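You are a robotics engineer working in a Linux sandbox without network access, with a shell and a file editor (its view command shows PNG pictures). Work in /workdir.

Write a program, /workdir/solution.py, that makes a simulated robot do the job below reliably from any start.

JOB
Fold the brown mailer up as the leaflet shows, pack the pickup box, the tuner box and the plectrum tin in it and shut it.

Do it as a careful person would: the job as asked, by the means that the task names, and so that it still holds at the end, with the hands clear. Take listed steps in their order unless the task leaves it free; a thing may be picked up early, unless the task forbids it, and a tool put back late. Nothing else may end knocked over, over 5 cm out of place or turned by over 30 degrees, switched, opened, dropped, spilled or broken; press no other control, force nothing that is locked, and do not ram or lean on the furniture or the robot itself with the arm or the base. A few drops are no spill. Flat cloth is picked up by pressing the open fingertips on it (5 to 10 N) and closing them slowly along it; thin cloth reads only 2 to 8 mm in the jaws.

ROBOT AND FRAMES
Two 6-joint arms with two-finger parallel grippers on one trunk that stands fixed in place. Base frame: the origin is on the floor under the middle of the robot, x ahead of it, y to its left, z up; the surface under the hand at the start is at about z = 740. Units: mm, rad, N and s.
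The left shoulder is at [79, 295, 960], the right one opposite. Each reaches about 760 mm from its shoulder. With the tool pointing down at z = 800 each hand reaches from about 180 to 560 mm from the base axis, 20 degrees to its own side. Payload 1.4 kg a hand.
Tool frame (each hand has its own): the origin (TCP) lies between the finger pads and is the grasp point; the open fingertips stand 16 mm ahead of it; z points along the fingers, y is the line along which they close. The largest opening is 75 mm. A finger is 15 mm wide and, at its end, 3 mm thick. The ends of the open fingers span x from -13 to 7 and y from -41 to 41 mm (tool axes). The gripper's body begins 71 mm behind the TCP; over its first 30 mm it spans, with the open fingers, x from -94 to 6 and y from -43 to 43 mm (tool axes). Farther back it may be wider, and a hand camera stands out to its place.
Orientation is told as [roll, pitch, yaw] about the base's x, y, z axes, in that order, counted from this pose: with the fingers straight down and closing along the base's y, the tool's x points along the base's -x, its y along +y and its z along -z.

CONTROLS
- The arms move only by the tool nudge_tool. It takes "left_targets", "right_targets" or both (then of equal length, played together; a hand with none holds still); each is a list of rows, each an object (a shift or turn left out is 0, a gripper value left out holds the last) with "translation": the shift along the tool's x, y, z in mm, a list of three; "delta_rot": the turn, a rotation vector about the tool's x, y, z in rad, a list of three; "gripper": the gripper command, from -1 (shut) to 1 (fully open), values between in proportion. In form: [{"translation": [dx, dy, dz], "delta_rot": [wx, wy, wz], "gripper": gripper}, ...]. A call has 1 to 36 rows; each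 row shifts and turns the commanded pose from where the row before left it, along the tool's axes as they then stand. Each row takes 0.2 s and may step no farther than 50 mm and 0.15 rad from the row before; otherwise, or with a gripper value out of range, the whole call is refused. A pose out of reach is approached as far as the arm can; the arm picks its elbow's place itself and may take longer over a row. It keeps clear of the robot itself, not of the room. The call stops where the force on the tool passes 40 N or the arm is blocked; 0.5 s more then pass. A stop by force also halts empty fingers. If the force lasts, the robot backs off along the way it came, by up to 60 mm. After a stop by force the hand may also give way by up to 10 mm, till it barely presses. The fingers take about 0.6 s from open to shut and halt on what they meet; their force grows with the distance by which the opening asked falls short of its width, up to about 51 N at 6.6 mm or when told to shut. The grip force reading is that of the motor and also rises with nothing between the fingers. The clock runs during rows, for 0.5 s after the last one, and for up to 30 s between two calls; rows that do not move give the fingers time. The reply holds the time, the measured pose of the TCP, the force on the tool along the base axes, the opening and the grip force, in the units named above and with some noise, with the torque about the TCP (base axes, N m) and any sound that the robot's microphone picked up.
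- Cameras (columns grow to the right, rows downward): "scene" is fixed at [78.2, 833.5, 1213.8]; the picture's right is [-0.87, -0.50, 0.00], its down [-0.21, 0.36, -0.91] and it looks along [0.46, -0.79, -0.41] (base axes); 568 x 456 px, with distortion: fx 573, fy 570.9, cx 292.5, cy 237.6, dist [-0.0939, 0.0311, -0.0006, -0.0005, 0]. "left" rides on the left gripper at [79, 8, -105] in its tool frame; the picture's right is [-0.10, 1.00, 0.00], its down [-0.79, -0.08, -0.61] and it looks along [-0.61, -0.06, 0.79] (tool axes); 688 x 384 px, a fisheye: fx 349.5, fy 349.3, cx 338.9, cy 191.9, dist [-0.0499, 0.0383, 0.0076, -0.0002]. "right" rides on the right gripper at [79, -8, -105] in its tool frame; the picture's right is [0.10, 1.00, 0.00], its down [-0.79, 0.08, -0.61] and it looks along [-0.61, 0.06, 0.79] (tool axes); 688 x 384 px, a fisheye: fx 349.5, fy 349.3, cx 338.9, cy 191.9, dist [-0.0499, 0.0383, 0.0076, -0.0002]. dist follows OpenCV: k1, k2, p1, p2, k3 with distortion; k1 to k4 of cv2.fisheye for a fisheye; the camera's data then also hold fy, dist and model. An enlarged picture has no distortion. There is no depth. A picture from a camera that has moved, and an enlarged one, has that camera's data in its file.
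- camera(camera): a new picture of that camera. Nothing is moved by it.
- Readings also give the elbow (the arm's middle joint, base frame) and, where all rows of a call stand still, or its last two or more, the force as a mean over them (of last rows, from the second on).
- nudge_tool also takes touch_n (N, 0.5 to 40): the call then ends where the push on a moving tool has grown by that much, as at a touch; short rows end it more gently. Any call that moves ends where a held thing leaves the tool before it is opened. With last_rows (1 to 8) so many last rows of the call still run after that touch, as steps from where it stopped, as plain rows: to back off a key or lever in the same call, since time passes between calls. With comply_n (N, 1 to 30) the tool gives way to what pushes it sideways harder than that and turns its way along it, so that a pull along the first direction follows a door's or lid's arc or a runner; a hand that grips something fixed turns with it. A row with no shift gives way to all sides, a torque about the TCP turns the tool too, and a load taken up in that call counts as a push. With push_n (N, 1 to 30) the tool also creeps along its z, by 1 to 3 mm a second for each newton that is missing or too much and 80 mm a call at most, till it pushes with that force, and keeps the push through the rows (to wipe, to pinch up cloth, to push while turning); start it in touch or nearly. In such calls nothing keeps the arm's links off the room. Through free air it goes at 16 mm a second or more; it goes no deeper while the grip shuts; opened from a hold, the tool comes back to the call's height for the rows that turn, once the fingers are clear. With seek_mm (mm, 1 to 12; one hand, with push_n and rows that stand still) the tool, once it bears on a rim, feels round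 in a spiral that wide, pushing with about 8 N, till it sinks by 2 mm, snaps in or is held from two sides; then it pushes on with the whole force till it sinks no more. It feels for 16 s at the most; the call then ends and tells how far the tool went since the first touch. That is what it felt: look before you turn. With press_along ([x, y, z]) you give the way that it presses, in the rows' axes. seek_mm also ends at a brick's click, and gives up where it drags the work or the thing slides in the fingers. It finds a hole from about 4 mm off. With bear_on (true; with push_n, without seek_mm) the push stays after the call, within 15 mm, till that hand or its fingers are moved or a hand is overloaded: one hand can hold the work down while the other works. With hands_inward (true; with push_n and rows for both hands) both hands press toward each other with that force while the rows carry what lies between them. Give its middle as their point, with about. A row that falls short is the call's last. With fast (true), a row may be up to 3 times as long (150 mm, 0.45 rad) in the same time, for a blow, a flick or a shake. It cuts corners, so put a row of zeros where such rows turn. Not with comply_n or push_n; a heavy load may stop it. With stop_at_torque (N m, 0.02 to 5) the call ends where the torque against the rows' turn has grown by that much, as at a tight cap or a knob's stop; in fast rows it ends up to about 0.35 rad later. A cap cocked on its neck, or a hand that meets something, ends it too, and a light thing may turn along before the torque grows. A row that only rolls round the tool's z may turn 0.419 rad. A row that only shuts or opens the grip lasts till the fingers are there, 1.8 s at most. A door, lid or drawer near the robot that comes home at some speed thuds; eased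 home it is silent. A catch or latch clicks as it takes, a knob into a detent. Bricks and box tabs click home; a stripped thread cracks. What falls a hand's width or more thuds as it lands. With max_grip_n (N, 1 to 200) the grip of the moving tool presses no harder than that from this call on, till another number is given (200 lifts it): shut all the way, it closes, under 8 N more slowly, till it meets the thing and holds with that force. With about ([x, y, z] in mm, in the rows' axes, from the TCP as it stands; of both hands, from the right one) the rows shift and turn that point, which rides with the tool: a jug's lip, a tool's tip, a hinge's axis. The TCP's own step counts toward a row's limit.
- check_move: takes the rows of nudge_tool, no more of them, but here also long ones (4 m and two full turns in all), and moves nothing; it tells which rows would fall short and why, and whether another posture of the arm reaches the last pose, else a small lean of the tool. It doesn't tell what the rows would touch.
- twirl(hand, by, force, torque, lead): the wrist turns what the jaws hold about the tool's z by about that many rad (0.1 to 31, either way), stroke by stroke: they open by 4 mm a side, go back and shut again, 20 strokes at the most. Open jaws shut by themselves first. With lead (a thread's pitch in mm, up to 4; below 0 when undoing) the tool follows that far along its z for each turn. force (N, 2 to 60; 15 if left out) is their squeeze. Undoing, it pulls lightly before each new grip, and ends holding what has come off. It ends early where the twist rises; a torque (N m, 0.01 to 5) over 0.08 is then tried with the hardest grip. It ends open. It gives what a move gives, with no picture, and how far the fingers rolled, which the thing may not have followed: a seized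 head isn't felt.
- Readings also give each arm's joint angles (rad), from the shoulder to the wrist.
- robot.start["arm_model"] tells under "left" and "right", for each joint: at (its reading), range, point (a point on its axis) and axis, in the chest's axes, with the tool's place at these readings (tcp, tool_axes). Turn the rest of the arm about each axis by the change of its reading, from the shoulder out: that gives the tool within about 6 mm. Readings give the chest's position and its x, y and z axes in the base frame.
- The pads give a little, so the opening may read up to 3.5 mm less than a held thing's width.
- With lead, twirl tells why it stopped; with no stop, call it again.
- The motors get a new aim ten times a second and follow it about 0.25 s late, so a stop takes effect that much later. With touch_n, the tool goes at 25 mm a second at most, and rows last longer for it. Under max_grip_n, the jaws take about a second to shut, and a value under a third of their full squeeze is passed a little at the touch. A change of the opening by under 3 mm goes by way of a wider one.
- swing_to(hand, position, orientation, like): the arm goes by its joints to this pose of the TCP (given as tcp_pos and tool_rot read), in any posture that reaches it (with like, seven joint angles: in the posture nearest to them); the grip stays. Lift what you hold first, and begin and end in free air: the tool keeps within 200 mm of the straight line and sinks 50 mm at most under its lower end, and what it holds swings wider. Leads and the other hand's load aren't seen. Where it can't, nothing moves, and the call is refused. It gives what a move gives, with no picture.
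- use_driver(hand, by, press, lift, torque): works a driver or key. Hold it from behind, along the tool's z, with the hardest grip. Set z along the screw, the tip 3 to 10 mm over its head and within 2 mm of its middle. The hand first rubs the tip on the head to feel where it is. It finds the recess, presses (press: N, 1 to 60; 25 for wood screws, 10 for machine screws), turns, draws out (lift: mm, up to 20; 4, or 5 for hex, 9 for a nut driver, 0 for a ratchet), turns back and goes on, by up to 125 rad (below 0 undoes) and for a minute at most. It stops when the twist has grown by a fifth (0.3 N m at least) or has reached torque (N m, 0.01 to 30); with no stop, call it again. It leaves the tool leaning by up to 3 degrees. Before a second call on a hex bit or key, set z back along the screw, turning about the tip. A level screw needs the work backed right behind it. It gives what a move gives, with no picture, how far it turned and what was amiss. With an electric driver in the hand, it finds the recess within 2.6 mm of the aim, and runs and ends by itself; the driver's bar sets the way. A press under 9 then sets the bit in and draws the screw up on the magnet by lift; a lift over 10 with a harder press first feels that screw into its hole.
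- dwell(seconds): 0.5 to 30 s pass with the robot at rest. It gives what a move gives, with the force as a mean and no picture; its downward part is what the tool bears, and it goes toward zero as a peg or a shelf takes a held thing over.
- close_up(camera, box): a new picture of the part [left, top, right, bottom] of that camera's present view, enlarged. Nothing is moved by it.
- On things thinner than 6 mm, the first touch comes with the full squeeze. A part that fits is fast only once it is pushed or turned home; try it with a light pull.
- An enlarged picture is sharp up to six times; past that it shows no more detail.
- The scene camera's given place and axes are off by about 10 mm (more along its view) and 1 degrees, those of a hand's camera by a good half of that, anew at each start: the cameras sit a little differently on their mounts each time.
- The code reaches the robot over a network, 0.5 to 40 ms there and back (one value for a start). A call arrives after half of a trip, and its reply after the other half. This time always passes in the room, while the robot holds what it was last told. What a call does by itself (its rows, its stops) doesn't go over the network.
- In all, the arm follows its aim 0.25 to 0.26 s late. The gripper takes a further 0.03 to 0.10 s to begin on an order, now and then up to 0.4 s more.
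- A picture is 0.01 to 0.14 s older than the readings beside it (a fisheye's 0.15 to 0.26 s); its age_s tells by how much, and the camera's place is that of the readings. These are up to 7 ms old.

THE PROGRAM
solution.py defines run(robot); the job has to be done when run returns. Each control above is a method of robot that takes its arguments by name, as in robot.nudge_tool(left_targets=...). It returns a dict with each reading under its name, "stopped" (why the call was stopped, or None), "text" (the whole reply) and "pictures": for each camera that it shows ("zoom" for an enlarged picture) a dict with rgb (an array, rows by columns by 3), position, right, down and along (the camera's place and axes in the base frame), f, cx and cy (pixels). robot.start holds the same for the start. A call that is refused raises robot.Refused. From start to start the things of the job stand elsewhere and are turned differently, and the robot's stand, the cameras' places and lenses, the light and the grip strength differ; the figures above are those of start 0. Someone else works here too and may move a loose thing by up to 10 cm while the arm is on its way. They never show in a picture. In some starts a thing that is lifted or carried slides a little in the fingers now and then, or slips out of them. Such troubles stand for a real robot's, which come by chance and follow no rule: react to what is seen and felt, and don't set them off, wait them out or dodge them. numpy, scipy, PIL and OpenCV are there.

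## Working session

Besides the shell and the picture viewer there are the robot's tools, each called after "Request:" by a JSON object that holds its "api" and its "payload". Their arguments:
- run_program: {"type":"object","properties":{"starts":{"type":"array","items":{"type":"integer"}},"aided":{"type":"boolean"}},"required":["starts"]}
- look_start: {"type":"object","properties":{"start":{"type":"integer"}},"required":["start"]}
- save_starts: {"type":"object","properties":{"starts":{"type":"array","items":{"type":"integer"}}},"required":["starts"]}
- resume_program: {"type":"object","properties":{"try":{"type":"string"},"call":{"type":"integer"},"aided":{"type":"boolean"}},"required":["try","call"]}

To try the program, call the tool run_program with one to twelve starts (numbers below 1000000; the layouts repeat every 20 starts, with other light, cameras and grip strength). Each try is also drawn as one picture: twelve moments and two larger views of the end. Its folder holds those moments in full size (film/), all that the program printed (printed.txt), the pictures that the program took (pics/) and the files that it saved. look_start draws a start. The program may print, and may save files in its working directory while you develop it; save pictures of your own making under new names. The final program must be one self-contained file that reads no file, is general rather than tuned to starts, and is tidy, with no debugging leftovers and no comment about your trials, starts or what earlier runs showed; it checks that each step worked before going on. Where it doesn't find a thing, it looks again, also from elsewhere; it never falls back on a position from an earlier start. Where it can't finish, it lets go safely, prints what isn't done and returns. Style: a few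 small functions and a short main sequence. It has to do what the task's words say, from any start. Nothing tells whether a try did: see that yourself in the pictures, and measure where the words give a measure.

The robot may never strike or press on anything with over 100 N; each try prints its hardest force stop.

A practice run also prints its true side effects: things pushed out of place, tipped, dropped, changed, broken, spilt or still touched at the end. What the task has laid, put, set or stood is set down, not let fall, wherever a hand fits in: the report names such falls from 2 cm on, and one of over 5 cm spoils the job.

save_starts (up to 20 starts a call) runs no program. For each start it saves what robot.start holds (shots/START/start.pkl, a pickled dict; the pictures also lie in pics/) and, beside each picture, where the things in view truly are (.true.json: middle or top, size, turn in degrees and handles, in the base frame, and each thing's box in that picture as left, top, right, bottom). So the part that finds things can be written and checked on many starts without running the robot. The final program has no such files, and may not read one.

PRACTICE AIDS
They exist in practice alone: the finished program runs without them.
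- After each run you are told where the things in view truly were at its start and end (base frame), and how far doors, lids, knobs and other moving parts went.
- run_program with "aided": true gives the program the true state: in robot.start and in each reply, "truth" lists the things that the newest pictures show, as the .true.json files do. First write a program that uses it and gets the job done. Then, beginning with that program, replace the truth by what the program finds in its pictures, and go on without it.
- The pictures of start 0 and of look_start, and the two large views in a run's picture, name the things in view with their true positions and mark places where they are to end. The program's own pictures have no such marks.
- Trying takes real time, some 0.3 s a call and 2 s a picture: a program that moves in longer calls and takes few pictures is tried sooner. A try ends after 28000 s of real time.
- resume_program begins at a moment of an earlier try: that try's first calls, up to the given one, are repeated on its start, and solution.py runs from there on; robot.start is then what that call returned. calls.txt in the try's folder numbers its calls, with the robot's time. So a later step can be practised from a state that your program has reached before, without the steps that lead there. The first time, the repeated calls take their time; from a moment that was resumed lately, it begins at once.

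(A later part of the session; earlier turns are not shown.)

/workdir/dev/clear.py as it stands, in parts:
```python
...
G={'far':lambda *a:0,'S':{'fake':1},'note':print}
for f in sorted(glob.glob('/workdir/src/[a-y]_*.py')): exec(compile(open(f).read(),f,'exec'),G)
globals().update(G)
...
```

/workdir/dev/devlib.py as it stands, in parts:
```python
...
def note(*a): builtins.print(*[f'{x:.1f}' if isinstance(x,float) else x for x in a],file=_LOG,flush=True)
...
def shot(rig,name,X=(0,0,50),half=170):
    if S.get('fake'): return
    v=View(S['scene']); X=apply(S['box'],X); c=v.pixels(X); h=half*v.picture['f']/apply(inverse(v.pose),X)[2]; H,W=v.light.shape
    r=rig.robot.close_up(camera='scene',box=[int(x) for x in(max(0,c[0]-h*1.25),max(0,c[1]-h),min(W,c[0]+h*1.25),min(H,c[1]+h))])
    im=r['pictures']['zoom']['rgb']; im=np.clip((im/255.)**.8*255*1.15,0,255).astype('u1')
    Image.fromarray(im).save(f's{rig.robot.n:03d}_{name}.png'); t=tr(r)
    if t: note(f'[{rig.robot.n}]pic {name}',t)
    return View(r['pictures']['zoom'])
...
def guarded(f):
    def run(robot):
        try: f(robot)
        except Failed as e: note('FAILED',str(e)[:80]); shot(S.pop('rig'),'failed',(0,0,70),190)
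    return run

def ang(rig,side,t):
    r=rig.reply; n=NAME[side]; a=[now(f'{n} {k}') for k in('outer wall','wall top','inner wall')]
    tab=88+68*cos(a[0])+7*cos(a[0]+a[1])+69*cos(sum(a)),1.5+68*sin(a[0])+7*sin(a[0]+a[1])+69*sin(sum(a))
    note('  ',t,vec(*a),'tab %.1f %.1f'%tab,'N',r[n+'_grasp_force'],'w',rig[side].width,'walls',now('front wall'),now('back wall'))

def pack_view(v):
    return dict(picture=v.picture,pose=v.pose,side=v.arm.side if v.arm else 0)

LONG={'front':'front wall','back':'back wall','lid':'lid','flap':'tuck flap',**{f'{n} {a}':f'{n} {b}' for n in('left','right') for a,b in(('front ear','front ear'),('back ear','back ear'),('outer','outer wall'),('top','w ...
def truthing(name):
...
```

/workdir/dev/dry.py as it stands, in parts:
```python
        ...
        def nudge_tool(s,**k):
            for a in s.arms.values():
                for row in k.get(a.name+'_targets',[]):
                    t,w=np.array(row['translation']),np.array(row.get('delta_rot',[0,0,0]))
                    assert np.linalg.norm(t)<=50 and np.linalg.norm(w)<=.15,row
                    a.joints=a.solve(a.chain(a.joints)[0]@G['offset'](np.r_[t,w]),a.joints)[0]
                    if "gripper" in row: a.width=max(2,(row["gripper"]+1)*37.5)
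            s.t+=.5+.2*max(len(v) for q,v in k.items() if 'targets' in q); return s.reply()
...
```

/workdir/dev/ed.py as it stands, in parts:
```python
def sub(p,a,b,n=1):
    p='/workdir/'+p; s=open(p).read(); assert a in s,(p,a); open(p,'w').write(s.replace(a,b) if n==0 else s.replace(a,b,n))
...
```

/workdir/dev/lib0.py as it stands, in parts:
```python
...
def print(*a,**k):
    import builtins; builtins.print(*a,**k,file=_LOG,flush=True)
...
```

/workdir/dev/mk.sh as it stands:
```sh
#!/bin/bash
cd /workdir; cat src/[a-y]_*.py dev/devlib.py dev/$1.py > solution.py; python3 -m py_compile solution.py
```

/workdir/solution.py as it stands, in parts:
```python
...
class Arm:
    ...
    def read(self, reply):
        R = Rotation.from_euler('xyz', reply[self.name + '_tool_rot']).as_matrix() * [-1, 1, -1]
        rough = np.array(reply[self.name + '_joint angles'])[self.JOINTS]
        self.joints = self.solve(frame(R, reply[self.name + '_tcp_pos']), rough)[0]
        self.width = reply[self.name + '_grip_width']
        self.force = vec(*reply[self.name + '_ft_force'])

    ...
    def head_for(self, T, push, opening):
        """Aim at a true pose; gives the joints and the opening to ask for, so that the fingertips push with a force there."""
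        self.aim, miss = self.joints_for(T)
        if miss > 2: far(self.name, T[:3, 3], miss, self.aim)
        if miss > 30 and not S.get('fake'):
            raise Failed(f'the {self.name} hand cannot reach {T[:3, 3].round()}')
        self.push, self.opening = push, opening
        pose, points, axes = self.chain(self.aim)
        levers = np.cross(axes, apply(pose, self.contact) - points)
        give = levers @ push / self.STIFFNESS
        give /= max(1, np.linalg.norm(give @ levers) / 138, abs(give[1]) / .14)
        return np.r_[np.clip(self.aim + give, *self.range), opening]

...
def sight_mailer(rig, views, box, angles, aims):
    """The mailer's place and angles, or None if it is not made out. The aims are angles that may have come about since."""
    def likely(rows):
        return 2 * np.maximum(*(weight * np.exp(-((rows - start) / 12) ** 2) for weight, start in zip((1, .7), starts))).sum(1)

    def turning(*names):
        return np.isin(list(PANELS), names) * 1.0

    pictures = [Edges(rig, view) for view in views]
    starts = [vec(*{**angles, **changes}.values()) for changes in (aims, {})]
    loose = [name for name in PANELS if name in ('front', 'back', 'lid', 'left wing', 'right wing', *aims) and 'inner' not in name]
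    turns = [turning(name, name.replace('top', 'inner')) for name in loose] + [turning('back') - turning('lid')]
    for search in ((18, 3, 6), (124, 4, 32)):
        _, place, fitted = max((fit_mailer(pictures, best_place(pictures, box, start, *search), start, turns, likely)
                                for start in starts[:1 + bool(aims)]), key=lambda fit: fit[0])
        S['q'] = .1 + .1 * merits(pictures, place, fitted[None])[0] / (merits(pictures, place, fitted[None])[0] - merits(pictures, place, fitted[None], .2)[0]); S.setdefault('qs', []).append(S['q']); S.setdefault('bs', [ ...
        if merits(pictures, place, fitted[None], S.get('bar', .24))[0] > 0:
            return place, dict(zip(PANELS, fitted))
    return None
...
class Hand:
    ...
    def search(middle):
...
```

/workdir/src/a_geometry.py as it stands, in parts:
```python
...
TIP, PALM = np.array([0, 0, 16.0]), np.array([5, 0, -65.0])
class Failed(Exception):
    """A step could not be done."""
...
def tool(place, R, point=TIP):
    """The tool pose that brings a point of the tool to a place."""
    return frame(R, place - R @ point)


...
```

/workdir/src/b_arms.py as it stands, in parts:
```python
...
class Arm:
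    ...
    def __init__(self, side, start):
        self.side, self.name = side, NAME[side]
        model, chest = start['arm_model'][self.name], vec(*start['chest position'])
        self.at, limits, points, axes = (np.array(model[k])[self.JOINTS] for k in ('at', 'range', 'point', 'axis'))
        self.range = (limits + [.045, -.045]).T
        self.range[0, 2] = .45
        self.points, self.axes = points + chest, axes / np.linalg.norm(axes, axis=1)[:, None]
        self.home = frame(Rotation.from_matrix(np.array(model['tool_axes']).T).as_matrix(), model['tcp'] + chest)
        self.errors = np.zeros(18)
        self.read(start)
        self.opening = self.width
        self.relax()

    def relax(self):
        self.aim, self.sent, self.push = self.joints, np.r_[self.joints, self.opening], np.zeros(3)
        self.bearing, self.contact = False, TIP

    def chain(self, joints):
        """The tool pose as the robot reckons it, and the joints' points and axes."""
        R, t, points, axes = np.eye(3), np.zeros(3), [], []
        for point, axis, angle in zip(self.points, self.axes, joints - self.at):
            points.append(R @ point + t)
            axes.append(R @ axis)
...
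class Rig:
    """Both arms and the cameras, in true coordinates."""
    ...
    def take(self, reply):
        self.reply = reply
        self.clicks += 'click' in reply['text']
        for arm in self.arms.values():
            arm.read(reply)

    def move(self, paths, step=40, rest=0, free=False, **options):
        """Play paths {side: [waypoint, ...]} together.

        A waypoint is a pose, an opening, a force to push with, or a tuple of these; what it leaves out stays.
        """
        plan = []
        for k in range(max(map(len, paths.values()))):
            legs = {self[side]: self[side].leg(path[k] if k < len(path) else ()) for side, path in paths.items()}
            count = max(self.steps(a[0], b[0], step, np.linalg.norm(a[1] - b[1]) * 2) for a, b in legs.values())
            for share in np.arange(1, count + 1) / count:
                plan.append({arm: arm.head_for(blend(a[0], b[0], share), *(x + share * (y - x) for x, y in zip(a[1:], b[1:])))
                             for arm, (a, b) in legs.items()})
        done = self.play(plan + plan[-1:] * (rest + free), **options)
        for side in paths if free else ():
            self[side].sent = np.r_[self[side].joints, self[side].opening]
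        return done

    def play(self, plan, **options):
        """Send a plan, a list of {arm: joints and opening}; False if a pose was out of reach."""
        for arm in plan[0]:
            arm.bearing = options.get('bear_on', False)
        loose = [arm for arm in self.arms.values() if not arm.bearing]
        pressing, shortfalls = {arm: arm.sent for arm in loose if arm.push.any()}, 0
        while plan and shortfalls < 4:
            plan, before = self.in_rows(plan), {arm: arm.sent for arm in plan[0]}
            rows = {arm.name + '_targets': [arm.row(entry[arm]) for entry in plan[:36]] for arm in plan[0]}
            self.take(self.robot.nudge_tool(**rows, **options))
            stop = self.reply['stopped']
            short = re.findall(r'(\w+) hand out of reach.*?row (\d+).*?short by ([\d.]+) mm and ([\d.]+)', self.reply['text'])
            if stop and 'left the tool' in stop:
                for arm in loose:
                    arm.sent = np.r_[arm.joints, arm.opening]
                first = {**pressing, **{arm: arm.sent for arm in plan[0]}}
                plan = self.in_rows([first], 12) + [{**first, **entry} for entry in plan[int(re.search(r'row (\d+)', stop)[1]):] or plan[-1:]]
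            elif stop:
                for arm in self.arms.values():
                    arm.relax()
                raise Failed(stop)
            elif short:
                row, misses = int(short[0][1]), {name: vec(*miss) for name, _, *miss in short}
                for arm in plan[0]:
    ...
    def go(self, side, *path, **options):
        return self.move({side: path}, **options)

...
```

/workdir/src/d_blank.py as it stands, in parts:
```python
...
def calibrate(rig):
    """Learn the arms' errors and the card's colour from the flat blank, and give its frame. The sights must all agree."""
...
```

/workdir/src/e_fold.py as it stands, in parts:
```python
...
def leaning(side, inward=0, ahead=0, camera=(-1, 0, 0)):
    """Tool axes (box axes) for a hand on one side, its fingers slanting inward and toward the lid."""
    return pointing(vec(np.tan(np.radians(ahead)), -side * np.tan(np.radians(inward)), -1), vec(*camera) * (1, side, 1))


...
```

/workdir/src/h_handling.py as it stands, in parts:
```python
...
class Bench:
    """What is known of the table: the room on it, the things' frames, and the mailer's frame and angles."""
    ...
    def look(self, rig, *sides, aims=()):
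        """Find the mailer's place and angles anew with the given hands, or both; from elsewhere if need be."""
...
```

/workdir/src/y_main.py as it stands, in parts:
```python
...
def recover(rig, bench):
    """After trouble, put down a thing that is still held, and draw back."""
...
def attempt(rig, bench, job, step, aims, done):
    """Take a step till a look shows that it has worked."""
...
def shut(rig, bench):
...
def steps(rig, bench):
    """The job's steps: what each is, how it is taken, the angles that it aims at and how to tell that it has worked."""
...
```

```bash
cd /workdir; cat src/g_lid.py src/h_handling.py src/y_main.py
```

```text
# ---------------------------------------------------------------- the lid

LEAN = 84
LID = Crease(BACK.at(LEAN, 67.8, behind=0), (1, 0, 0))


def flap_crease(lid, lean=LEAN):
    return Crease(BACK.at(lean, 67.8, behind=0) + 99.6 * LID.along(lid), LID.along(lid), LID.along(lid + 90))


def wing_crease(side):
    return Crease(LID.at(LEAN, 50, side * 77.1, 0), (0, side, 0), LID.along(LEAN + 90))


SLANT = 65


def lid_hand(rig, side, box, angle=LEAN):
    """A hand that comes at the lid's edge from the side, one finger in front of the lid and one behind."""
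    return Hand(rig, side, box, turn((0, 1, 0), 90 - angle) @ leaning(side, SLANT, 0, (0, 1, 0)))


def hold_lid(rig, side, box):
    grip_edge(lid_hand(rig, side, box), LID.at(LEAN, 46, side * 68, 0))


def hold_rim(rig, side, box):
    """Press the box down by a side wall's top edge, which lies between the fingertips; gives the way out again."""
    hand = Hand(rig, side, box, leaning(side, 60))
    hand.point = vec(-2, np.sign(hand.R[2, 1]) * 6, 16)
    way = [(*hand.at((0, side * 135, 110)), 12), hand.at((0, side * 95, 77))]
    hand.go(*way, step=30, free=True)
    hand.go(hand.at((0, side * 81, 75)), hand.at((0, side * 81, 69)), box[:3, :3] @ (0, -3 * side, -22), step=6, tag='hold')
    hand.go((), push_n=20, bear_on=True, press_along=(-rig[side].pose[2, :3]).tolist(), tag='bear')
    return side, way[::-1]


def crease_flap(rig, side, box, angles):
    """Grip the flap and break in the lid's crease and its own. A lid that hangs forward is first bent back."""
    def place(lid, angle):
        return flap_crease(lid).at(angle, 24, side * 46, 0)

    start, bend = np.clip(angles['back'] + angles['lid'], 80, 150), np.clip(angles['flap'], 0, 60)
    grip_edge(lid_hand(rig, side, box, min(start + bend, 158)), place(start, bend))
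    first = ((110, 45, -1), (80, 50, -3), (66, 66, -4)) if start > 110 else ((84, max(bend, 25), -2), (84, 55, -2))
    for lid, angle, force in (*first, (78, 90, -3), (100, 60, 1), (115, 45, 2), (126, 38, 3), (118, 42, 0), (109, 44, 0)):
        rig.go(side, lid_hand(rig, side, box, lid + angle).at(place(lid, angle), LID.force(lid, force)), step=15, tag=f'c{lid}')
    rig.go(side, 44, backed(rig[side].goal, 75), step=25, tag='let go')


def fingertip(hand, opening, front=True):
    """The end of the pad of the finger that is nearer to the robot, or of the other one."""
    return vec(0, np.sign(hand.R[0, 1]) * (-1 if front else 1) * opening / 2, 16)


def wing_grip(rig, side, box, angle, opening, force=0, behind=3, reach=38):
    """The waypoint with the front fingertip on a wing's outer face."""
    wing, hand = wing_crease(side), lid_hand(rig, side, box)
    hand.point = fingertip(hand, opening)
    return *hand.at(wing.at(angle, reach, 0, behind), wing.force(angle, force)), opening


def fold_wing(rig, side, box, angles):
    """Break in a wing's crease, push the wing round with one finger, then squeeze it toward the lid with both."""
    if angles[NAME[side] + ' wing'] < 45:
        grip_edge(lid_hand(rig, side, box), wing_crease(side).at(0, 20, behind=0))
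        carry(rig, side, [wing_crease(side).turned(box, angle) for angle in (15, 30, 45, 60, 45, 32)], step=15, tag='bent')
        rig.go(side, 44, backed(rig[side].goal, 65), step=25, tag='let go')
    rig.go(side, wing_grip(rig, side, box, 0, 40, behind=15, reach=90), wing_grip(rig, side, box, 0, 40, behind=12), step=30, free=True, tag='behind')
    rig.go(side, *[wing_grip(rig, side, box, angle, opening, 1.2 * (angle < 130), 6 if angle < 60 else 2)
                   for angle, opening in ((40, 45), (70, 55), (100, 52), (120, 42), (140, 31), (160, 17))], step=10, tag='round')
    rig.go(side, (*wing_grip(rig, side, box, 175, 7)[:2], 0), step=5, rest=2, tag='squeezed')
    note('   N', rig.reply[NAME[side] + '_grasp_force'])


def leave_wings(rig, box):
    rig.move({side: [wing_grip(rig, side, box, angle, opening) for angle, opening in ((140, 33), (110, 50), (80, 55))]
              + [wing_grip(rig, side, box, 80, 55, behind=60)] for side in NAME}, step=15, tag='off')


def shut_lid(rig, side, box):
    """Lead the flap round with the front finger, take lid and flap down between both, and press the lid home with the rear one."""
    hand = Hand(rig, side, box, None)

    def at(place, ahead, opening, force, front=True):
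        hand.R = leaning(side, 32, ahead, (0, 1, 0))
        hand.point = fingertip(hand, opening, front)
        return *hand.at(place, force), opening

    def on_flap(lid, angle, ahead, opening, onward, down=0, reach=44, behind=2):
        flap = flap_crease(lid, 91)
        return at(flap.at(angle, reach, 0, behind), ahead, opening, flap.force(angle, onward) + down * DOWN)

    def on_lid(lid, reach, ahead, opening, force, behind=2):
        return at(LID.at(lid, reach, 0, behind), ahead, opening, LID.force(lid, force), False)

    above = on_flap(101, 44, 0, 74, 0, 0, 54, 18)
    hand.go((frame(p=box[:3, 1] * side * 110) @ above[0], 74), above, step=30, free=True, tag='above')
    for stage in ((114, 54, 0, 74, .7), (131, 68, 3, 74, 1.1), (136, 80, 6, 74, 1.6), (136, 95, 9, 70, 2.3), (136, 108, 13, 61, 2.8),
                  (138, 115, 16, 56, 3), (141, 119, 19, 51, 2.5, 1.5), (147, 119, 24, 51, 2, 2.5), (155, 119, 29, 52, 2, 2.5)):
        hand.go(on_flap(*stage), step=6, tag=f'v{stage[0]},{stage[1]}')
    hand.go(on_lid(160, 54, 15, 66, 4), step=6, tag='off flap')
    hand.go(on_lid(168, 55, 3, 74, 4), on_lid(180, 58, 0, 74, 6), step=8, tag='pressed')
    hand.go(on_lid(180, 58, 0, 74, 0, 100), step=15, tag='off')


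# ---------------------------------------------------------------- moving the things

WORK_X = 382


class Bench:
    """What is known of the table: the room on it, the things' frames, and the mailer's frame and angles."""

    def __init__(self, rig, box):
        self.box, self.angles, self.things, self.hold = box, dict.fromkeys(PANELS, 0), {}, None
        views = []
        for x, y, ahead in ((300, 120, -8), (420, 120, 15), (420, 230, 15), (330, 230, 0)):
            rig.move({side: [(frame(leaning(side, 0, ahead), (x, side * y, 965)), 75)] for side in NAME})
            views += [rig.look(side) for side in NAME]
        for name in THINGS:
            share, T = max((sight_thing(view, name) for view in views), key=lambda sight: sight[0])
            self.things[name] = T if share > .55 else search_thing(rig, name, 0)
        self.room = Room(views, box, self.things)
        self.lane = self.room.lane()
        self.station = on_table(WORK_X, self.lane, 0)

    def look(self, rig, *sides, aims=()):
        """Find the mailer's place and angles anew with the given hands, or both; from elsewhere if need be."""
        sides = sides or NAME
        for back, out, up, inward in ((85, 170, 170, 30), (85, 135, 215, 20), (45, 215, 195, 38)):
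            place = np.maximum(self.box[:3, 3] + (-back, 0, up), (285, -np.inf, 0))
            rig.move({side: [tool(place + (0, side * out, 0), leaning(side, inward, 4)), 75] for side in sides}, free=True, rest=1)
            seen = sight_mailer(rig, [rig.look(side) for side in sides], self.box, self.angles, dict(aims))
            if seen:
                self.box, self.angles = seen
                return
        raise Failed('the mailer is not to be seen')

    def crowding(self, name, points):
        """How deep points of a hand would be in what stands around a thing."""
        height = np.clip(2 * (15 - self.room.at(points)), -100, 120)
        for other, T in self.things.items():
            if other != name:
                height = np.maximum(height, 30 - 3 * outside(T, THINGS[other], points))
        if self.angles['back'] > 45:
            height = np.maximum(height, 250 - 10 * outside(self.box @ frame(p=(10, 0, 0)), (140, 270), points))
        return np.clip(height + TABLE - points[:, 2], 0, 40).max()


def search_thing(rig, name, lane):
    """Look for a thing from one place after another."""
    for x, y, ahead in ((330, 240, 0), (420, 250, 15), (300, 240, -10), (330, 330, 0), (430, 330, 20)):
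        rig.move({side: [(frame(leaning(side, 5, ahead), (x, lane + side * y, 965)), 75)] for side in NAME})
        share, T = max((sight_thing(rig.look(side), name) for side in NAME), key=lambda sight: sight[0])
        if share > .55:
            return T
    raise Failed(f'the {name} is not to be seen')


def spun(T, degrees):
    return T @ frame(turn((0, 0, 1), degrees))


class Grasp:
    """A hold on a thing: across its width, or after an odd number of quarter turns its length, with the fingers slanting."""

    def __init__(self, name, side, quarters, askew, slant):
        self.name, self.side, self.quarters, self.askew, self.slant = name, side, quarters, askew, slant
        self.width = THINGS[name][1 - quarters % 2]
        self.opening = min(75, self.width + 22 + abs(askew) / 2)
        self.packs = quarters % 2 == 0 and 10 < slant < 35
        R = leaning(side, 0, slant)
        self.hold = frame(R, (*-(R @ (-5, 0, 10))[:2], 3.5 - (R @ lowest_tip(R, 0))[2]))

    def pose(self, T, askew=0):
        return spun(T, 90 * self.quarters + askew) @ self.hold

    def cost(self, bench, T, askew=0):
        pose = self.pose(T, askew)
        return (bench.crowding(self.name, apply(pose, np.vstack(hand_shape(self.opening)))) + abs(self.slant - 12) / 8 + abs(askew) / 3
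                + 3 * pose[0, 0] + 2 * (self.quarters % 2) + 8 * (self.side * (T[1, 3] - bench.box[1, 3]) < 0))

    def is_kept(self, rig):
        return rig[self.side].opening == 0 and abs(rig[self.side].width - self.width) < 7

    def in_reach(self, rig, T, askew=0):
        pose = self.pose(T, askew)
        return rig[self.side].reaches(backed(pose, 90), frame(p=(0, 0, 35)) @ pose, frame(p=(6, 0, 0)) @ pose)


def grasps(rig, bench, name, penalty):
    """The holds on a thing that are in reach, best first."""
    T = bench.things[name]
    holds = [Grasp(name, side, quarters, askew, slant) for side in NAME for quarters in range(4) for askew in (0, -18, 18)
             for slant in (0, 12, 22, 32, 42) if THINGS[name][1 - quarters % 2] + abs(askew) < 66]
    holds.sort(key=lambda hold: hold.cost(bench, T, hold.askew) + penalty * (not hold.packs))
    return (hold for hold in holds if hold.in_reach(rig, T, hold.askew))


def keep_out(bench, wing=None):
    """Distance of each cell from where the mailer and the hands will come low over the table."""
    work, outline = bench.station, [(u, v, 0) for u, v in mirrored(OUTLINE)]
    zones = [apply(work, corners((length, 2 * v, 0))[[0, 2, 6, 4]] + (u, 0, 0)) for u, length, v in ((-15, 100, 290), (5, 220, 190), (75, 350, 160))]
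    if wing:
        zones += [apply(blend(bench.box, flat_station(bench), share), outline) for share in np.linspace(0, 1, 6)]
        zones += [apply(bench.box, corners((90, 100, 0))[[0, 2, 6, 4]] + (195, wing * 130, 0))]
        zones += [apply(work, corners((190, 458, 0))[[0, 2, 6, 4]] - (40, 0, 0))]
    mask = np.ones(Room.CELLS.shape[:2], 'u1')
    for zone in zones:
        cv2.fillPoly(mask, [np.round((zone - Room.CELLS[0, 0])[:, 1::-1] / 5).astype('i4')], 0)
    return 5 * (distance_transform_edt(mask) - distance_transform_edt(1 - mask))


def flat_station(bench):
    """Where the blank is laid square to the robot: no nearer to the leaflet than need be."""
    return on_table(np.clip(bench.box[0, 3], 300, 345), bench.lane, 0)


def footprint(name, T):
    size = THINGS[name]
    return apply(T, grid(np.linspace(-.5, .5, 5) * size[0], np.linspace(-.5, .5, 3) * size[1], 0).reshape(-1, 3))


def free_spot(rig, bench, hold, spare):
    """A place out of the way at which a held thing can be put down, and later be taken for packing."""
    name, here = hold.name, bench.things[hold.name]

    def merit(T):
        points = footprint(name, T)
        gaps = [outside(other, THINGS[key], points).min() - 14 for key, other in bench.things.items() if key != name]
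        margin = min(bench.room.at(points).min() - 20, bench.room.at(points, spare).min(), *gaps)
        return min(margin, 20) - np.linalg.norm(T[:2, 3] - here[:2, 3]) / 50 - 3 * abs(T[1, 0])

    spots = [on_table(x, bench.lane + hold.side * v, yaw) for x in range(290, 640, 10) for v in range(150, 420, 10) for yaw in (0, 45, 90, 135)]
    spots = [spun(T, half) for T in sorted(spots, key=merit, reverse=True)[:250] for half in (0, 180)]
    spots.sort(key=lambda T: hold.cost(bench, T) / 2 - merit(T))
    for T in spots:
        if hold.in_reach(rig, T) and any(Grasp(name, hold.side, q, 0, slant).in_reach(rig, T) for q in (0, 2) for slant in (12, 25)):
            return T
    raise Failed(f'there is no room to put the {name} aside')


def beside(bench, side, R=None):
    """A pose beside the mailer, at which a hand may turn freely."""
    return frame(leaning(side) if R is None else R, (335, bench.lane + side * 260, TABLE + 135))


def still_there(rig, bench, side, name):
    """Look at a thing from nearby and note its place; False if that is not where it was."""
    before = bench.things[name]
    share, T = sight_thing(rig.look(side), name)
    note('   sight', name, share * 100., flat_place(T) if share else '', truthing(name))
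    if share < .55:
        T = search_thing(rig, name, bench.lane)
    T = bench.things[name] = min((T, spun(T, 180)), key=lambda T: gap(T, before)[1])
    return share >= .55 and np.less(gap(T, before), (12, .2)).all()


def pick(rig, bench, name, penalty):
    """Take a thing up; gives the hold. One that will not do for packing counts as worse by the penalty."""
    for count in range(6):
        hold = next(grasps(rig, bench, name, penalty), None)
        if hold is None:
            raise Failed(f'the {name} is out of reach')
        side, pose = hold.side, hold.pose(bench.things[name], hold.askew)
        note('pick', name, side, hold.quarters, hold.askew, hold.slant, hold.cost(bench, bench.things[name], hold.askew))
        rig.move({side: [(beside(bench, side), hold.opening), beside(bench, side, pose[:3, :3])], -side: [parked(-side)]})
        for distance in (90, 45) if count < 3 else (90,):
            rig.go(side, backed(hold.pose(bench.things[name], hold.askew), distance), free=True)
            if not still_there(rig, bench, side, name):
                break
        else:
            T = bench.things[name]
            rig.go(side, hold.pose(T, hold.askew), step=10)
            rig.go(side, 0, rest=2, tag='grasped')
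            hold.hold[::2, 3] = (inverse(spun(T, 90 * hold.quarters + hold.askew)) @ rig[side].pose)[::2, 3]
            if hold.is_kept(rig):
                bench.hold = hold
                carry(rig, side, [frame(p=(0, 0, 38))], step=15, tag='lifted')
                if hold.is_kept(rig):
                    return hold
        rig.go(side, hold.opening, backed(pose, 90), beside(bench, side, pose[:3, :3]))
    raise Failed(f'the {name} could not be taken up')


def lower(rig, hold, pose):
    """Lower a held thing till it bears; False if something is in the way."""
    rig.go(hold.side, pose, 3 * DOWN, step=6, tag='set')
    return rig[hold.side].pose[2, 3] < pose[2, 3] + 7


def release(rig, hold):
    rig.go(hold.side, FREE, hold.width + 9, rest=2)
    rig.go(hold.side, backed(rig[hold.side].goal, 30), step=10, tag='left')


def put_aside(rig, bench, hold, spare):
    side, lift = hold.side, frame(p=(0, 0, 38))
    for _ in range(4):
        spot = free_spot(rig, bench, hold, spare)
        pose = hold.pose(spot)
        halfway = on_table(*np.mean([flat_place(T @ inverse(hold.hold)) for T in (rig[side].goal, pose)], 0)) @ hold.hold
        rig.go(side, lift @ halfway, lift @ pose, step=25, free=True, tag='aside')
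        if not hold.is_kept(rig) or lower(rig, hold, pose):
            break
        rig.go(side, (lift @ pose, FREE), step=15)
        spare = np.minimum(spare, outside(spot, THINGS[hold.name], Room.CELLS) - 25)
    release(rig, hold)
    bench.things[hold.name] = spot
    rig.go(side, (backed(pose, 90), 75))
    still_there(rig, bench, side, hold.name)
    rig.go(side, beside(bench, side, pose[:3, :3]), beside(bench, side))


def put_in(rig, bench, hold, level):
    """Bring a thing into the mailer from the front and set it down at a level; True if it is then seen there."""
    def at(u, v, w, ahead):
        R = turn((0, 1, 0), -ahead) @ turn((0, 0, 1), -90 * side)
        return bench.box @ tool(vec(u, side * v, w), R, vec(0, 0, THINGS[hold.name][2] / 2)) @ hold.hold

    side, here = hold.side, rig[hold.side].goal
    way = [beside(bench, side), at(-35, 190, 110, 15), at(-25, 70, 105, 20), at(0, 0, 95, 20)]
    rig.go(side, backed(here, 50), beside(bench, side, here[:3, :3]), *way, step=30, free=True, tag='over')
    if hold.is_kept(rig):
        rig.go(side, at(10, 0, max(50, level + 25), 16), step=10, free=True, tag='in')
        lower(rig, hold, at(13, 0, level + 10, 12))
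        release(rig, hold)
        rig.go(side, at(8, 0, level + 55, 16), step=15)
    rig.go(side, way[-1], (at(-20, 10, 125, 20), 75), step=25)
    share, T = sight_thing(rig.look(side), hold.name, level)
    note('   packed', hold.name, share * 100., flat_place(inverse(bench.box) @ T) if share else '', truthing(hold.name))
    rig.go(side, *way[-2::-1])
    return share > .3 and outside(bench.box, (70, 110), T[:3, 3]) == 0


# ---------------------------------------------------------------- the job

def draw_back(rig):
    """Let go and take both hands out of the work, along their fingers."""
    for side, arm in rig.arms.items():
        arm.relax()
        for way in (arm.width + 14 * (arm.width > 1), backed(arm.goal, 35), frame(p=(0, 0, 30)) @ backed(arm.goal, 80)):
            try:
                rig.go(side, way, step=15)
            except Failed:
                continue


def recover(rig, bench):
    """After trouble, put down a thing that is still held, and draw back."""
    hold = bench.hold
    if hold and hold.is_kept(rig):
        with suppress(Failed):
            here = rig[hold.side].goal
            rig.go(hold.side, frame(p=(0, 0, max(0, TABLE + 120 - here[2, 3]))) @ here, beside(bench, hold.side), step=15)
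            put_aside(rig, bench, hold, keep_out(bench))
    draw_back(rig)


def attempt(rig, bench, job, step, aims, done):
    """Take a step till a look shows that it has worked."""
    for count in range(S.get('tries', 4)):
        note('==', job, count, rig.reply['time_s']); S['job'] = job
        try:
            step()
        except Failed as trouble:
            note('TROUBLE', str(trouble)[:150]); shot(rig, 'trouble', (0, 0, 70), 190)
            recover(rig, bench)
        bench.look(rig, aims=aims)
        if done(bench.angles):
            return
    raise Failed(job)


def in_the_way(rig, bench):
    """The things that lie where the work will be, the worst first, and the map of that."""
    spare = keep_out(bench, pry_side(rig, bench.box))
    margins = {name: bench.room.at(footprint(name, T), spare).min() for name, T in bench.things.items()}
    return sorted((name for name in margins if margins[name] < 3), key=margins.get), spare


def make_room(rig, bench):
    names, spare = in_the_way(rig, bench)
    for name in names:
        put_aside(rig, bench, pick(rig, bench, name, 0), spare)


def drag(rig, bench, side, target):
    """Slide the mailer to a place by the panel that a hand holds."""
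    for _ in range(3):
        bench.look(rig, -side)
        if np.less(gap(bench.box, target), (9, .06)).all():
            return
        carry(rig, side, [blend(bench.box, target, share) @ inverse(bench.box) for share in (.25, .5, .75, 1)], step=12, tag='dragged')
        bench.box = target


def restation(rig, bench):
    """Bring a mailer that has strayed back to its station, by its raised lid."""
    if np.greater(gap(bench.box, bench.station), (22, .17)).any():
        side = LEFT if bench.angles['left wing'] < bench.angles['right wing'] else RIGHT
        hold_lid(rig, side, bench.box)
        drag(rig, bench, side, bench.station)
        rig.go(side, 44, backed(rig[side].goal, 105), step=25)
        bench.look(rig)


def raise_back(rig, bench):
    side = pry_side(rig, bench.box)
    if bench.angles['back'] < 18:
        pinch_wing(rig, side, bench.box, bench.angles)
        drag(rig, bench, side, flat_station(bench))
        start_walls(rig, side, bench.box)
        drag(rig, bench, side, bench.station)
        rig.go(side, 56, backed(rig[side].goal, 55), step=15)
        bench.look(rig, aims={'back': 35, 'front': 14})
    fold_back(rig, side, bench.box, bench.angles)


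def raise_front(rig, bench):
    restation(rig, bench)
    fold_front(rig, RIGHT, bench.box)


def turn_ears(rig, bench, side):
    restation(rig, bench)
    holder = hold_open(rig, -side, bench.box)
    bench.look(rig, side)
    for name, wall in (('front', FRONT), ('back', BACK)):
        if bench.angles[f'{NAME[side]} {name} ear'] <= 68:
            fold_ear(rig, side, bench.box, wall, bench.angles[name])
    stand_by(rig, side, bench.box)
    let_up(rig, holder)


def raise_side(rig, bench, side):
    restation(rig, bench)
    holder = hold_wall(rig, -side, bench.box, bench.angles)
    bench.look(rig, side)
    flatten_wing(rig, side, bench.box, bench.angles)
    bench.look(rig, side)
    fold_side(rig, side, bench.box, bench.angles)
    stand_by(rig, side, bench.box)
    let_up(rig, holder)


def pack(rig, bench, name):
    restation(rig, bench)
    hold = pick(rig, bench, name, 20)
    if not hold.packs:
        put_aside(rig, bench, hold, keep_out(bench))
        hold = pick(rig, bench, name, 100)
    if hold.packs and put_in(rig, bench, hold, CARD + sum(size[2] for key, size in THINGS.items() if key not in bench.things)):
        del bench.things[name]


def fold_wings(rig, bench):
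    fresh = max(bench.angles['left wing'], bench.angles['right wing']) < 45
    if fresh:
        restation(rig, bench)
        hold_lid(rig, LEFT, bench.box)
        bench.look(rig, RIGHT)
    fold_wing(rig, RIGHT, bench.box, bench.angles)
    if fresh:
        rig.go(LEFT, 40, backed(rig[LEFT].goal, 95), step=25, free=True)
    bench.look(rig, LEFT)
    fold_wing(rig, LEFT, bench.box, bench.angles)
    set_crease(rig)
    leave_wings(rig, bench.box)


def shut(rig, bench):
    holder = hold_rim(rig, LEFT, bench.box)
    bench.look(rig, RIGHT)
    crease_flap(rig, RIGHT, bench.box, bench.angles)
    bench.look(rig, RIGHT, aims={'lid': 8, 'flap': 43})
    shut_lid(rig, RIGHT, bench.box)
    let_up(rig, holder)
    rig.go(RIGHT, bench.box @ tool(vec(-60, -60, 225), leaning(RIGHT, 35, 10, (0, 1, 0))))


def steps(rig, bench):
    """The job's steps: what each is, how it is taken, the angles that it aims at and how to tell that it has worked."""
    yield 'making room', lambda: make_room(rig, bench), {}, lambda a: not in_the_way(rig, bench)[0]
    yield 'the back wall', lambda: raise_back(rig, bench), {'back': 85}, lambda a: a['back'] > 70
    yield 'the front wall', lambda: raise_front(rig, bench), {'front': 82}, lambda a: a['front'] > 70
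    for side, name in NAME.items():
        ears = {name + ' front ear': 94, name + ' back ear': 86}
        yield f'the {name} ears', lambda: turn_ears(rig, bench, side), ears, lambda a: min(map(a.get, ears)) > 68
    for side, name in reversed(NAME.items()):
        wall, clicks = {f'{name} {part}': 90 for part in ('outer', 'top', 'inner')}, rig.clicks
        yield f'the {name} side', lambda: raise_side(rig, bench, side), wall, lambda a: rig.clicks > clicks and a[name + ' outer'] > 78
    for thing in THINGS:
        yield f'packing the {thing}', lambda: pack(rig, bench, thing), {}, lambda a: thing not in bench.things
    wings = {'left wing': 104, 'right wing': 104}
    yield "the lid's wings", lambda: fold_wings(rig, bench), wings, lambda a: min(map(a.get, wings)) > 86
    yield 'shutting the lid', lambda: shut(rig, bench), {'lid': 91, 'flap': 87}, lambda a: a['back'] + a['lid'] > 170
```

```bash
cd /workdir; cat dev/ed.py; cat dev/br.sh; cat dev/dry.py; dev/py - <<'E'
from ed import *
sub('src/b_arms.py','''        self.opening = self.width
        self.relax()

    def relax(self):
        self.aim, self.sent, self.push = self.joints, np.r_[self.joints, self.opening], np.zeros(3)
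        self.bearing, self.contact = False, TIP
''','''        self.opening = self.width
        self.relax()
        self.start_afresh()

    def relax(self):
        """Aim at where the arm is, with no push."""
        self.aim, self.push, self.bearing, self.contact = self.joints, np.zeros(3), False, TIP

    def start_afresh(self):
        """Count the next rows from where the arm is."""
        self.sent = np.r_[self.joints, self.opening]
''')
sub('src/b_arms.py','''            self[side].sent = np.r_[self[side].joints, self[side].opening]
''','''            self[side].start_afresh()
''')
sub('src/b_arms.py','''                    arm.sent = np.r_[arm.joints, arm.opening]
''','''                    arm.start_afresh()
''')
sub('src/b_arms.py','''                    arm.relax()
                raise Failed(stop)''','''                    arm.relax()
                    arm.start_afresh()
                raise Failed(stop)''')
sub('src/b_arms.py','''            self.take(self.robot.nudge_tool(**rows, **options))
''','''            try:
                self.take(self.robot.nudge_tool(**rows, **options))
            except self.robot.Refused as refusal:
                for arm in before:
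                    arm.sent = before[arm]
                raise Failed(str(refusal)) from refusal
''')
sub('src/h_handling.py','''            rig.move({side: [tool(place + (0, side * out, 0), leaning(side, inward, 4)), 75] for side in sides}, free=True, rest=1)
''','''            ahead = 4 + min(0, self.box[0, 3] - back - 285) / 4
            rig.move({side: [tool(place + (0, side * out, 0), leaning(side, inward, ahead)), 75] for side in sides}, free=True, rest=1)
''')
sub('src/y_main.py','''            try:
                rig.go(side, way, step=15)
            except Failed:
                continue
''','''            with suppress(Failed):
                rig.go(side, way, step=15)
''')
sub('src/y_main.py','''    hold = bench.hold
    if hold''','''    hold = bench and bench.hold
    if hold''')
sub('src/y_main.py','''            step()
        except Failed as trouble:
            note('TROUBLE', str(trouble)[:150]); shot(rig, 'trouble', (0, 0, 70), 190)
            recover(rig, bench)
        bench.look(rig, aims=aims)
        if done(bench.angles):
            return
    raise Failed(job)
''','''            step()
            bench.look(rig, aims=aims)
        except Failed as trouble:
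            note('TROUBLE', str(trouble)[:150]); shot(rig, 'trouble', (0, 0, 70), 190)
            print(f'Trouble with {job}: {trouble}')
            recover(rig, bench)
            bench.look(rig, aims=aims)
        if done(bench.angles):
            return
    raise Failed('it does not come out as it should')
''')
open('src/y_main.py','a').write('''

def run(robot):
    rig, bench, job = Rig(robot), None, 'finding the mailer and the things'
    try:
        bench = Bench(rig, calibrate(rig))
        for job, *step in steps(rig, bench):
            attempt(rig, bench, job, *step)
    except Failed as trouble:
        recover(rig, bench)
        print(f'Not done: {job} and all that comes after it ({trouble}).')
    else:
        print('The mailer is folded, packed and shut.')
''')
E
```

```text
def sub(p,a,b,n=1):
    p='/workdir/'+p; s=open(p).read(); assert a in s,(p,a); open(p,'w').write(s.replace(a,b) if n==0 else s.replace(a,b,n))
def cut(p,a,b,new=''):
    p='/workdir/'+p; s=open(p).read(); i=s.index(a); j=s.index(b,i+1) if b else len(s); open(p,'w').write(s[:i]+new+s[j:])
#!/bin/bash
# br.sh run : brief of all starts
cd /workdir; for d in $(ls -dv runs/$1_start*); do echo "${d#runs/}: $(grep -E '^==|TROUBLE|FAILED|DONE' $d/log.txt | sed -E 's/^== (the )?//; s/ 0 [0-9.]+$//; s/ ([1-3]) [0-9.]+$/ #\1/' | cut -c1-${W:-110} | paste -sd'|')"; done
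"""dry.py [starts]: whole job with perfect arms and scripted outcomes; prints reach misses"""
import sys,pickle,os,numpy as np,glob
d='/tmp/fk'+''.join(sys.argv[1:2]); os.makedirs(d,exist_ok=True); os.chdir(d)
def one(n):
    G={}; exec(compile(open('/workdir/solution.py').read(),'solution.py','exec'),G); S=G['S']; S['fake']=1
    st=pickle.load(open(f"/workdir/shots/{n}/start.pkl",'rb')); D=pickle.load(open('/workdir/dev/benches.pkl','rb'))[n]
    class Fake:
        Refused=ValueError
        def __init__(s): s.arms={sd:G['Arm'](sd,st) for sd in(1,-1)}; s.t=0; s.start={**st,**s.reply()}
        def reply(s):
            r={'stopped':None,'text':'','time_s':float(s.t)}
            for a in s.arms.values():
                T=a.chain(a.joints)[0]; n=a.name; q=np.zeros(7); q[a.JOINTS]=a.joints
                r.update({n+'_tcp_pos':T[:3,3],n+'_tool_rot':G['Rotation'].from_matrix(T[:3,:3]*[-1,1,-1]).as_euler('xyz'),n+'_joint angles':q,n+'_grip_width':a.width,n+'_ft_force':[0,0,0],n+'_grasp_force':0})
            return r
        def dwell(s,seconds): s.t+=seconds; return s.reply()
        def nudge_tool(s,**k):
            for a in s.arms.values():
                for row in k.get(a.name+'_targets',[]):
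                    t,w=np.array(row['translation']),np.array(row.get('delta_rot',[0,0,0]))
                    assert np.linalg.norm(t)<=50 and np.linalg.norm(w)<=.15,row
                    a.joints=a.solve(a.chain(a.joints)[0]@G['offset'](np.r_[t,w]),a.joints)[0]
                    if "gripper" in row: a.width=max(2,(row["gripper"]+1)*37.5)
            s.t+=.5+.2*max(len(v) for q,v in k.items() if 'targets' in q); return s.reply()
    rig=S['rig']=G['Rig'](G['Spy'](Fake()))
    for h in(1,-1): rig[h].errors=D['errors'][h]; rig[h].card=(0,0)
    C=pickle.load(open('/workdir/dev/benches.pkl','rb'))[n]; B=G['Bench']; b=B.__new__(B); b.things=C['things']; b.hold=None; b.box=S['box']=D['box']; b.angles=dict.fromkeys(G['PANELS'],0)
    b.room=G['Room'].__new__(G['Room']); b.room.room=C['room']; b.lane=b.room.lane(); b.station=G['on_table'](G['WORK_X'],b.lane,0)
    A=dict(b.angles); N=G['NAME']; LV={}
    def wrap(f,g):
        o=G[f]
        def w(*a,**k): r=o(*a,**k); A.update(g(*a)); return r
        G[f]=w
    wrap('start_walls',lambda *a:{'back':38,'front':13,'left wing':24,'right wing':24}); wrap('fold_back',lambda *a:{'back':83}); wrap('fold_front',lambda *a:{'front':83})
    wrap('fold_ear',lambda r,s,bx,w,*a:{f"{N[s]} {'front' if w is G['FRONT'] else 'back'} ear":82,'front':66,'back':66}); wrap('flatten_wing',lambda r,s,*a:{N[s]+' wing':9,'back':85})
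    wrap('fold_side',lambda r,s,*a:setattr(r,'clicks',r.clicks+1) or {N[s]+' outer':90,N[s]+' inner':90,N[s]+' top':88}); wrap('fold_wing',lambda r,s,*a:{N[s]+' wing':100}); wrap('crease_flap',lambda *a:{'flap':42,'lid':20}); wrap('shut_lid',lambda *a:{'lid':93,'flap':88})
    G['sight_mailer']=lambda rig,v,box,ang,aims:(S.__setitem__('box',box),(box,dict(A)))[1]; G['Rig'].look=lambda s,side:None; G['truthing']=lambda n:''; G['mark']=lambda *a:0
    G['sight_thing']=lambda v,name,level=0:(1.,b.box if level else b.things[name]); G['Grasp'].is_kept=lambda *a:True
    try:
        for s in G['steps'](rig,b): G['attempt'](rig,b,*s)
    finally:
        L=open('log.txt').read().split('\n'); out=[]; job=''
        for i,l in enumerate(L):
            if l.startswith('=='): job=l[3:20]
            if l.startswith('['): tag=l.split()[0].split(']')[1]
            if 'FAR' in l:
                import re; m=float(re.search(r'\] ([\d.]+) \[',l)[1])
                if m>4: out.append(f"{job.rsplit(' ',2)[0]}/{tag if L[i-1][0]=='[' else '?'}:{l.split()[2][0]}{m:.0f}")
            if 'TROUBLE' in l: out.append(l[:50])
        print(n,'lane',b.lane,'t',round(rig.reply['time_s']),'calls',rig.robot.n,'; '.join(out),flush=True)
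for n in map(int,sys.argv[1:] or '0 1 2 3 5 7 9 11 12 13 14 17'.split()): one(n)
```

```bash
cd /workdir; cat > dev/final.py <<'E'
"""build the final solution.py: src without dev hooks"""
import glob,re,ast,sys
s='\n'.join(open(p).read().strip('\n')+'\n\n' for p in sorted(glob.glob('/workdir/src/[a-y]_*.py')))
s=re.sub(r"; ang\(rig, side, '\w+'\)",'',s)
s=re.sub(r"^ *(note|ang)\(.*\n",'',s,flags=re.M)
s=re.sub(r"^ *if [^\n]*: (note|far)\(.*\n",'',s,flags=re.M)
s=re.sub(r"^ *S\['q'\].*\n",'',s,flags=re.M)
s=re.sub(r", tag=f'b\{angle\}' if angle < 140 else 'back'",'',s)
s=re.sub(r", tag=f?'[^']*'",'',s)
s=s.replace(" and not S.get('fake')",'').replace("for count in range(S.get('tries', 4))",'for _ in range(4)').replace("S.get('bar', .24)",'.24')
s=re.sub(r'\n{4,}','\n\n\n',s).rstrip('\n')+'\n'
assert not re.search(r"\b(note|far|ang|shot|truthing)\(|\btag=|\bS[\[.]|truth",s),re.findall(r".*(?:\b(?:note|far|ang|shot|truthing)\(|\btag=|\bS[\[.]|truth).*",s)
t=ast.parse(s)
names=[n.id for n in ast.walk(t) if isinstance(n,ast.Name) and isinstance(n.ctx,ast.Load)]+[n.attr for n in ast.walk(t) if isinstance(n,ast.Attribute) and isinstance(n.ctx,ast.Load)]
for n in ast.walk(t):
    if isinstance(n,(ast.FunctionDef,ast.ClassDef)):
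        if n.name not in names and not n.name.startswith('__') and n.name!='run': print('unused def',n.name)
    if isinstance(n,ast.FunctionDef):
        used={m.id for m in ast.walk(n) if isinstance(m,ast.Name) and isinstance(m.ctx,ast.Load)}
        for a in [a.arg for a in n.args.args]+[m.id for m in ast.walk(n) if isinstance(m,ast.Name) and isinstance(m.ctx,ast.Store)]:
            if a not in used and a not in('_','self'): print('unused var',n.name,a)
    if isinstance(n,ast.Attribute) and isinstance(n.ctx,ast.Store) and n.attr not in names: print('unused attr',n.attr)
for n in t.body:
    if isinstance(n,ast.Assign):
        for m in ast.walk(n.targets[0]):
            if isinstance(m,ast.Name) and m.id not in names: print('unused const',m.id)
out=sys.argv[1] if len(sys.argv)>1 else '/workdir/solution.py'
open(out,'w').write(s); L=s.split('\n'); print(len(L),'lines; longest',max(map(len,L)),'; >130:',sum(len(l)>130 for l in L))
E
python3 dev/final.py /tmp/final.py; python3 -m pyflakes /tmp/final.py 2>&1 | head; dev/mk.sh e28; export OMP_NUM_THREADS=1; (python3 dev/dry.py 1 3 5 & python3 dev/dry.py 7 9 11; wait)
```

```text
1660 lines; longest 153 ; >130: 20
python3.13: No module named pyflakes
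7 lane 20 t 834 calls 289 packing/left:r14; shutting the/c126:r12
1 lane -35 t 839 calls 299 the right side/around:r6; shutting the/c126:r10
9 lane 75 t 823 calls 288 the right side/flat:r6; the right side/off:r5; the lid's/?:l10
3 lane 20 t 837 calls 299 shutting the/c126:r10
11 lane 60 t 803 calls 274 the lid's/?:l10; shutting the/c126:r8
5 lane -35 t 831 calls 289 the right side/around:r6; shutting the/c126:r10
```

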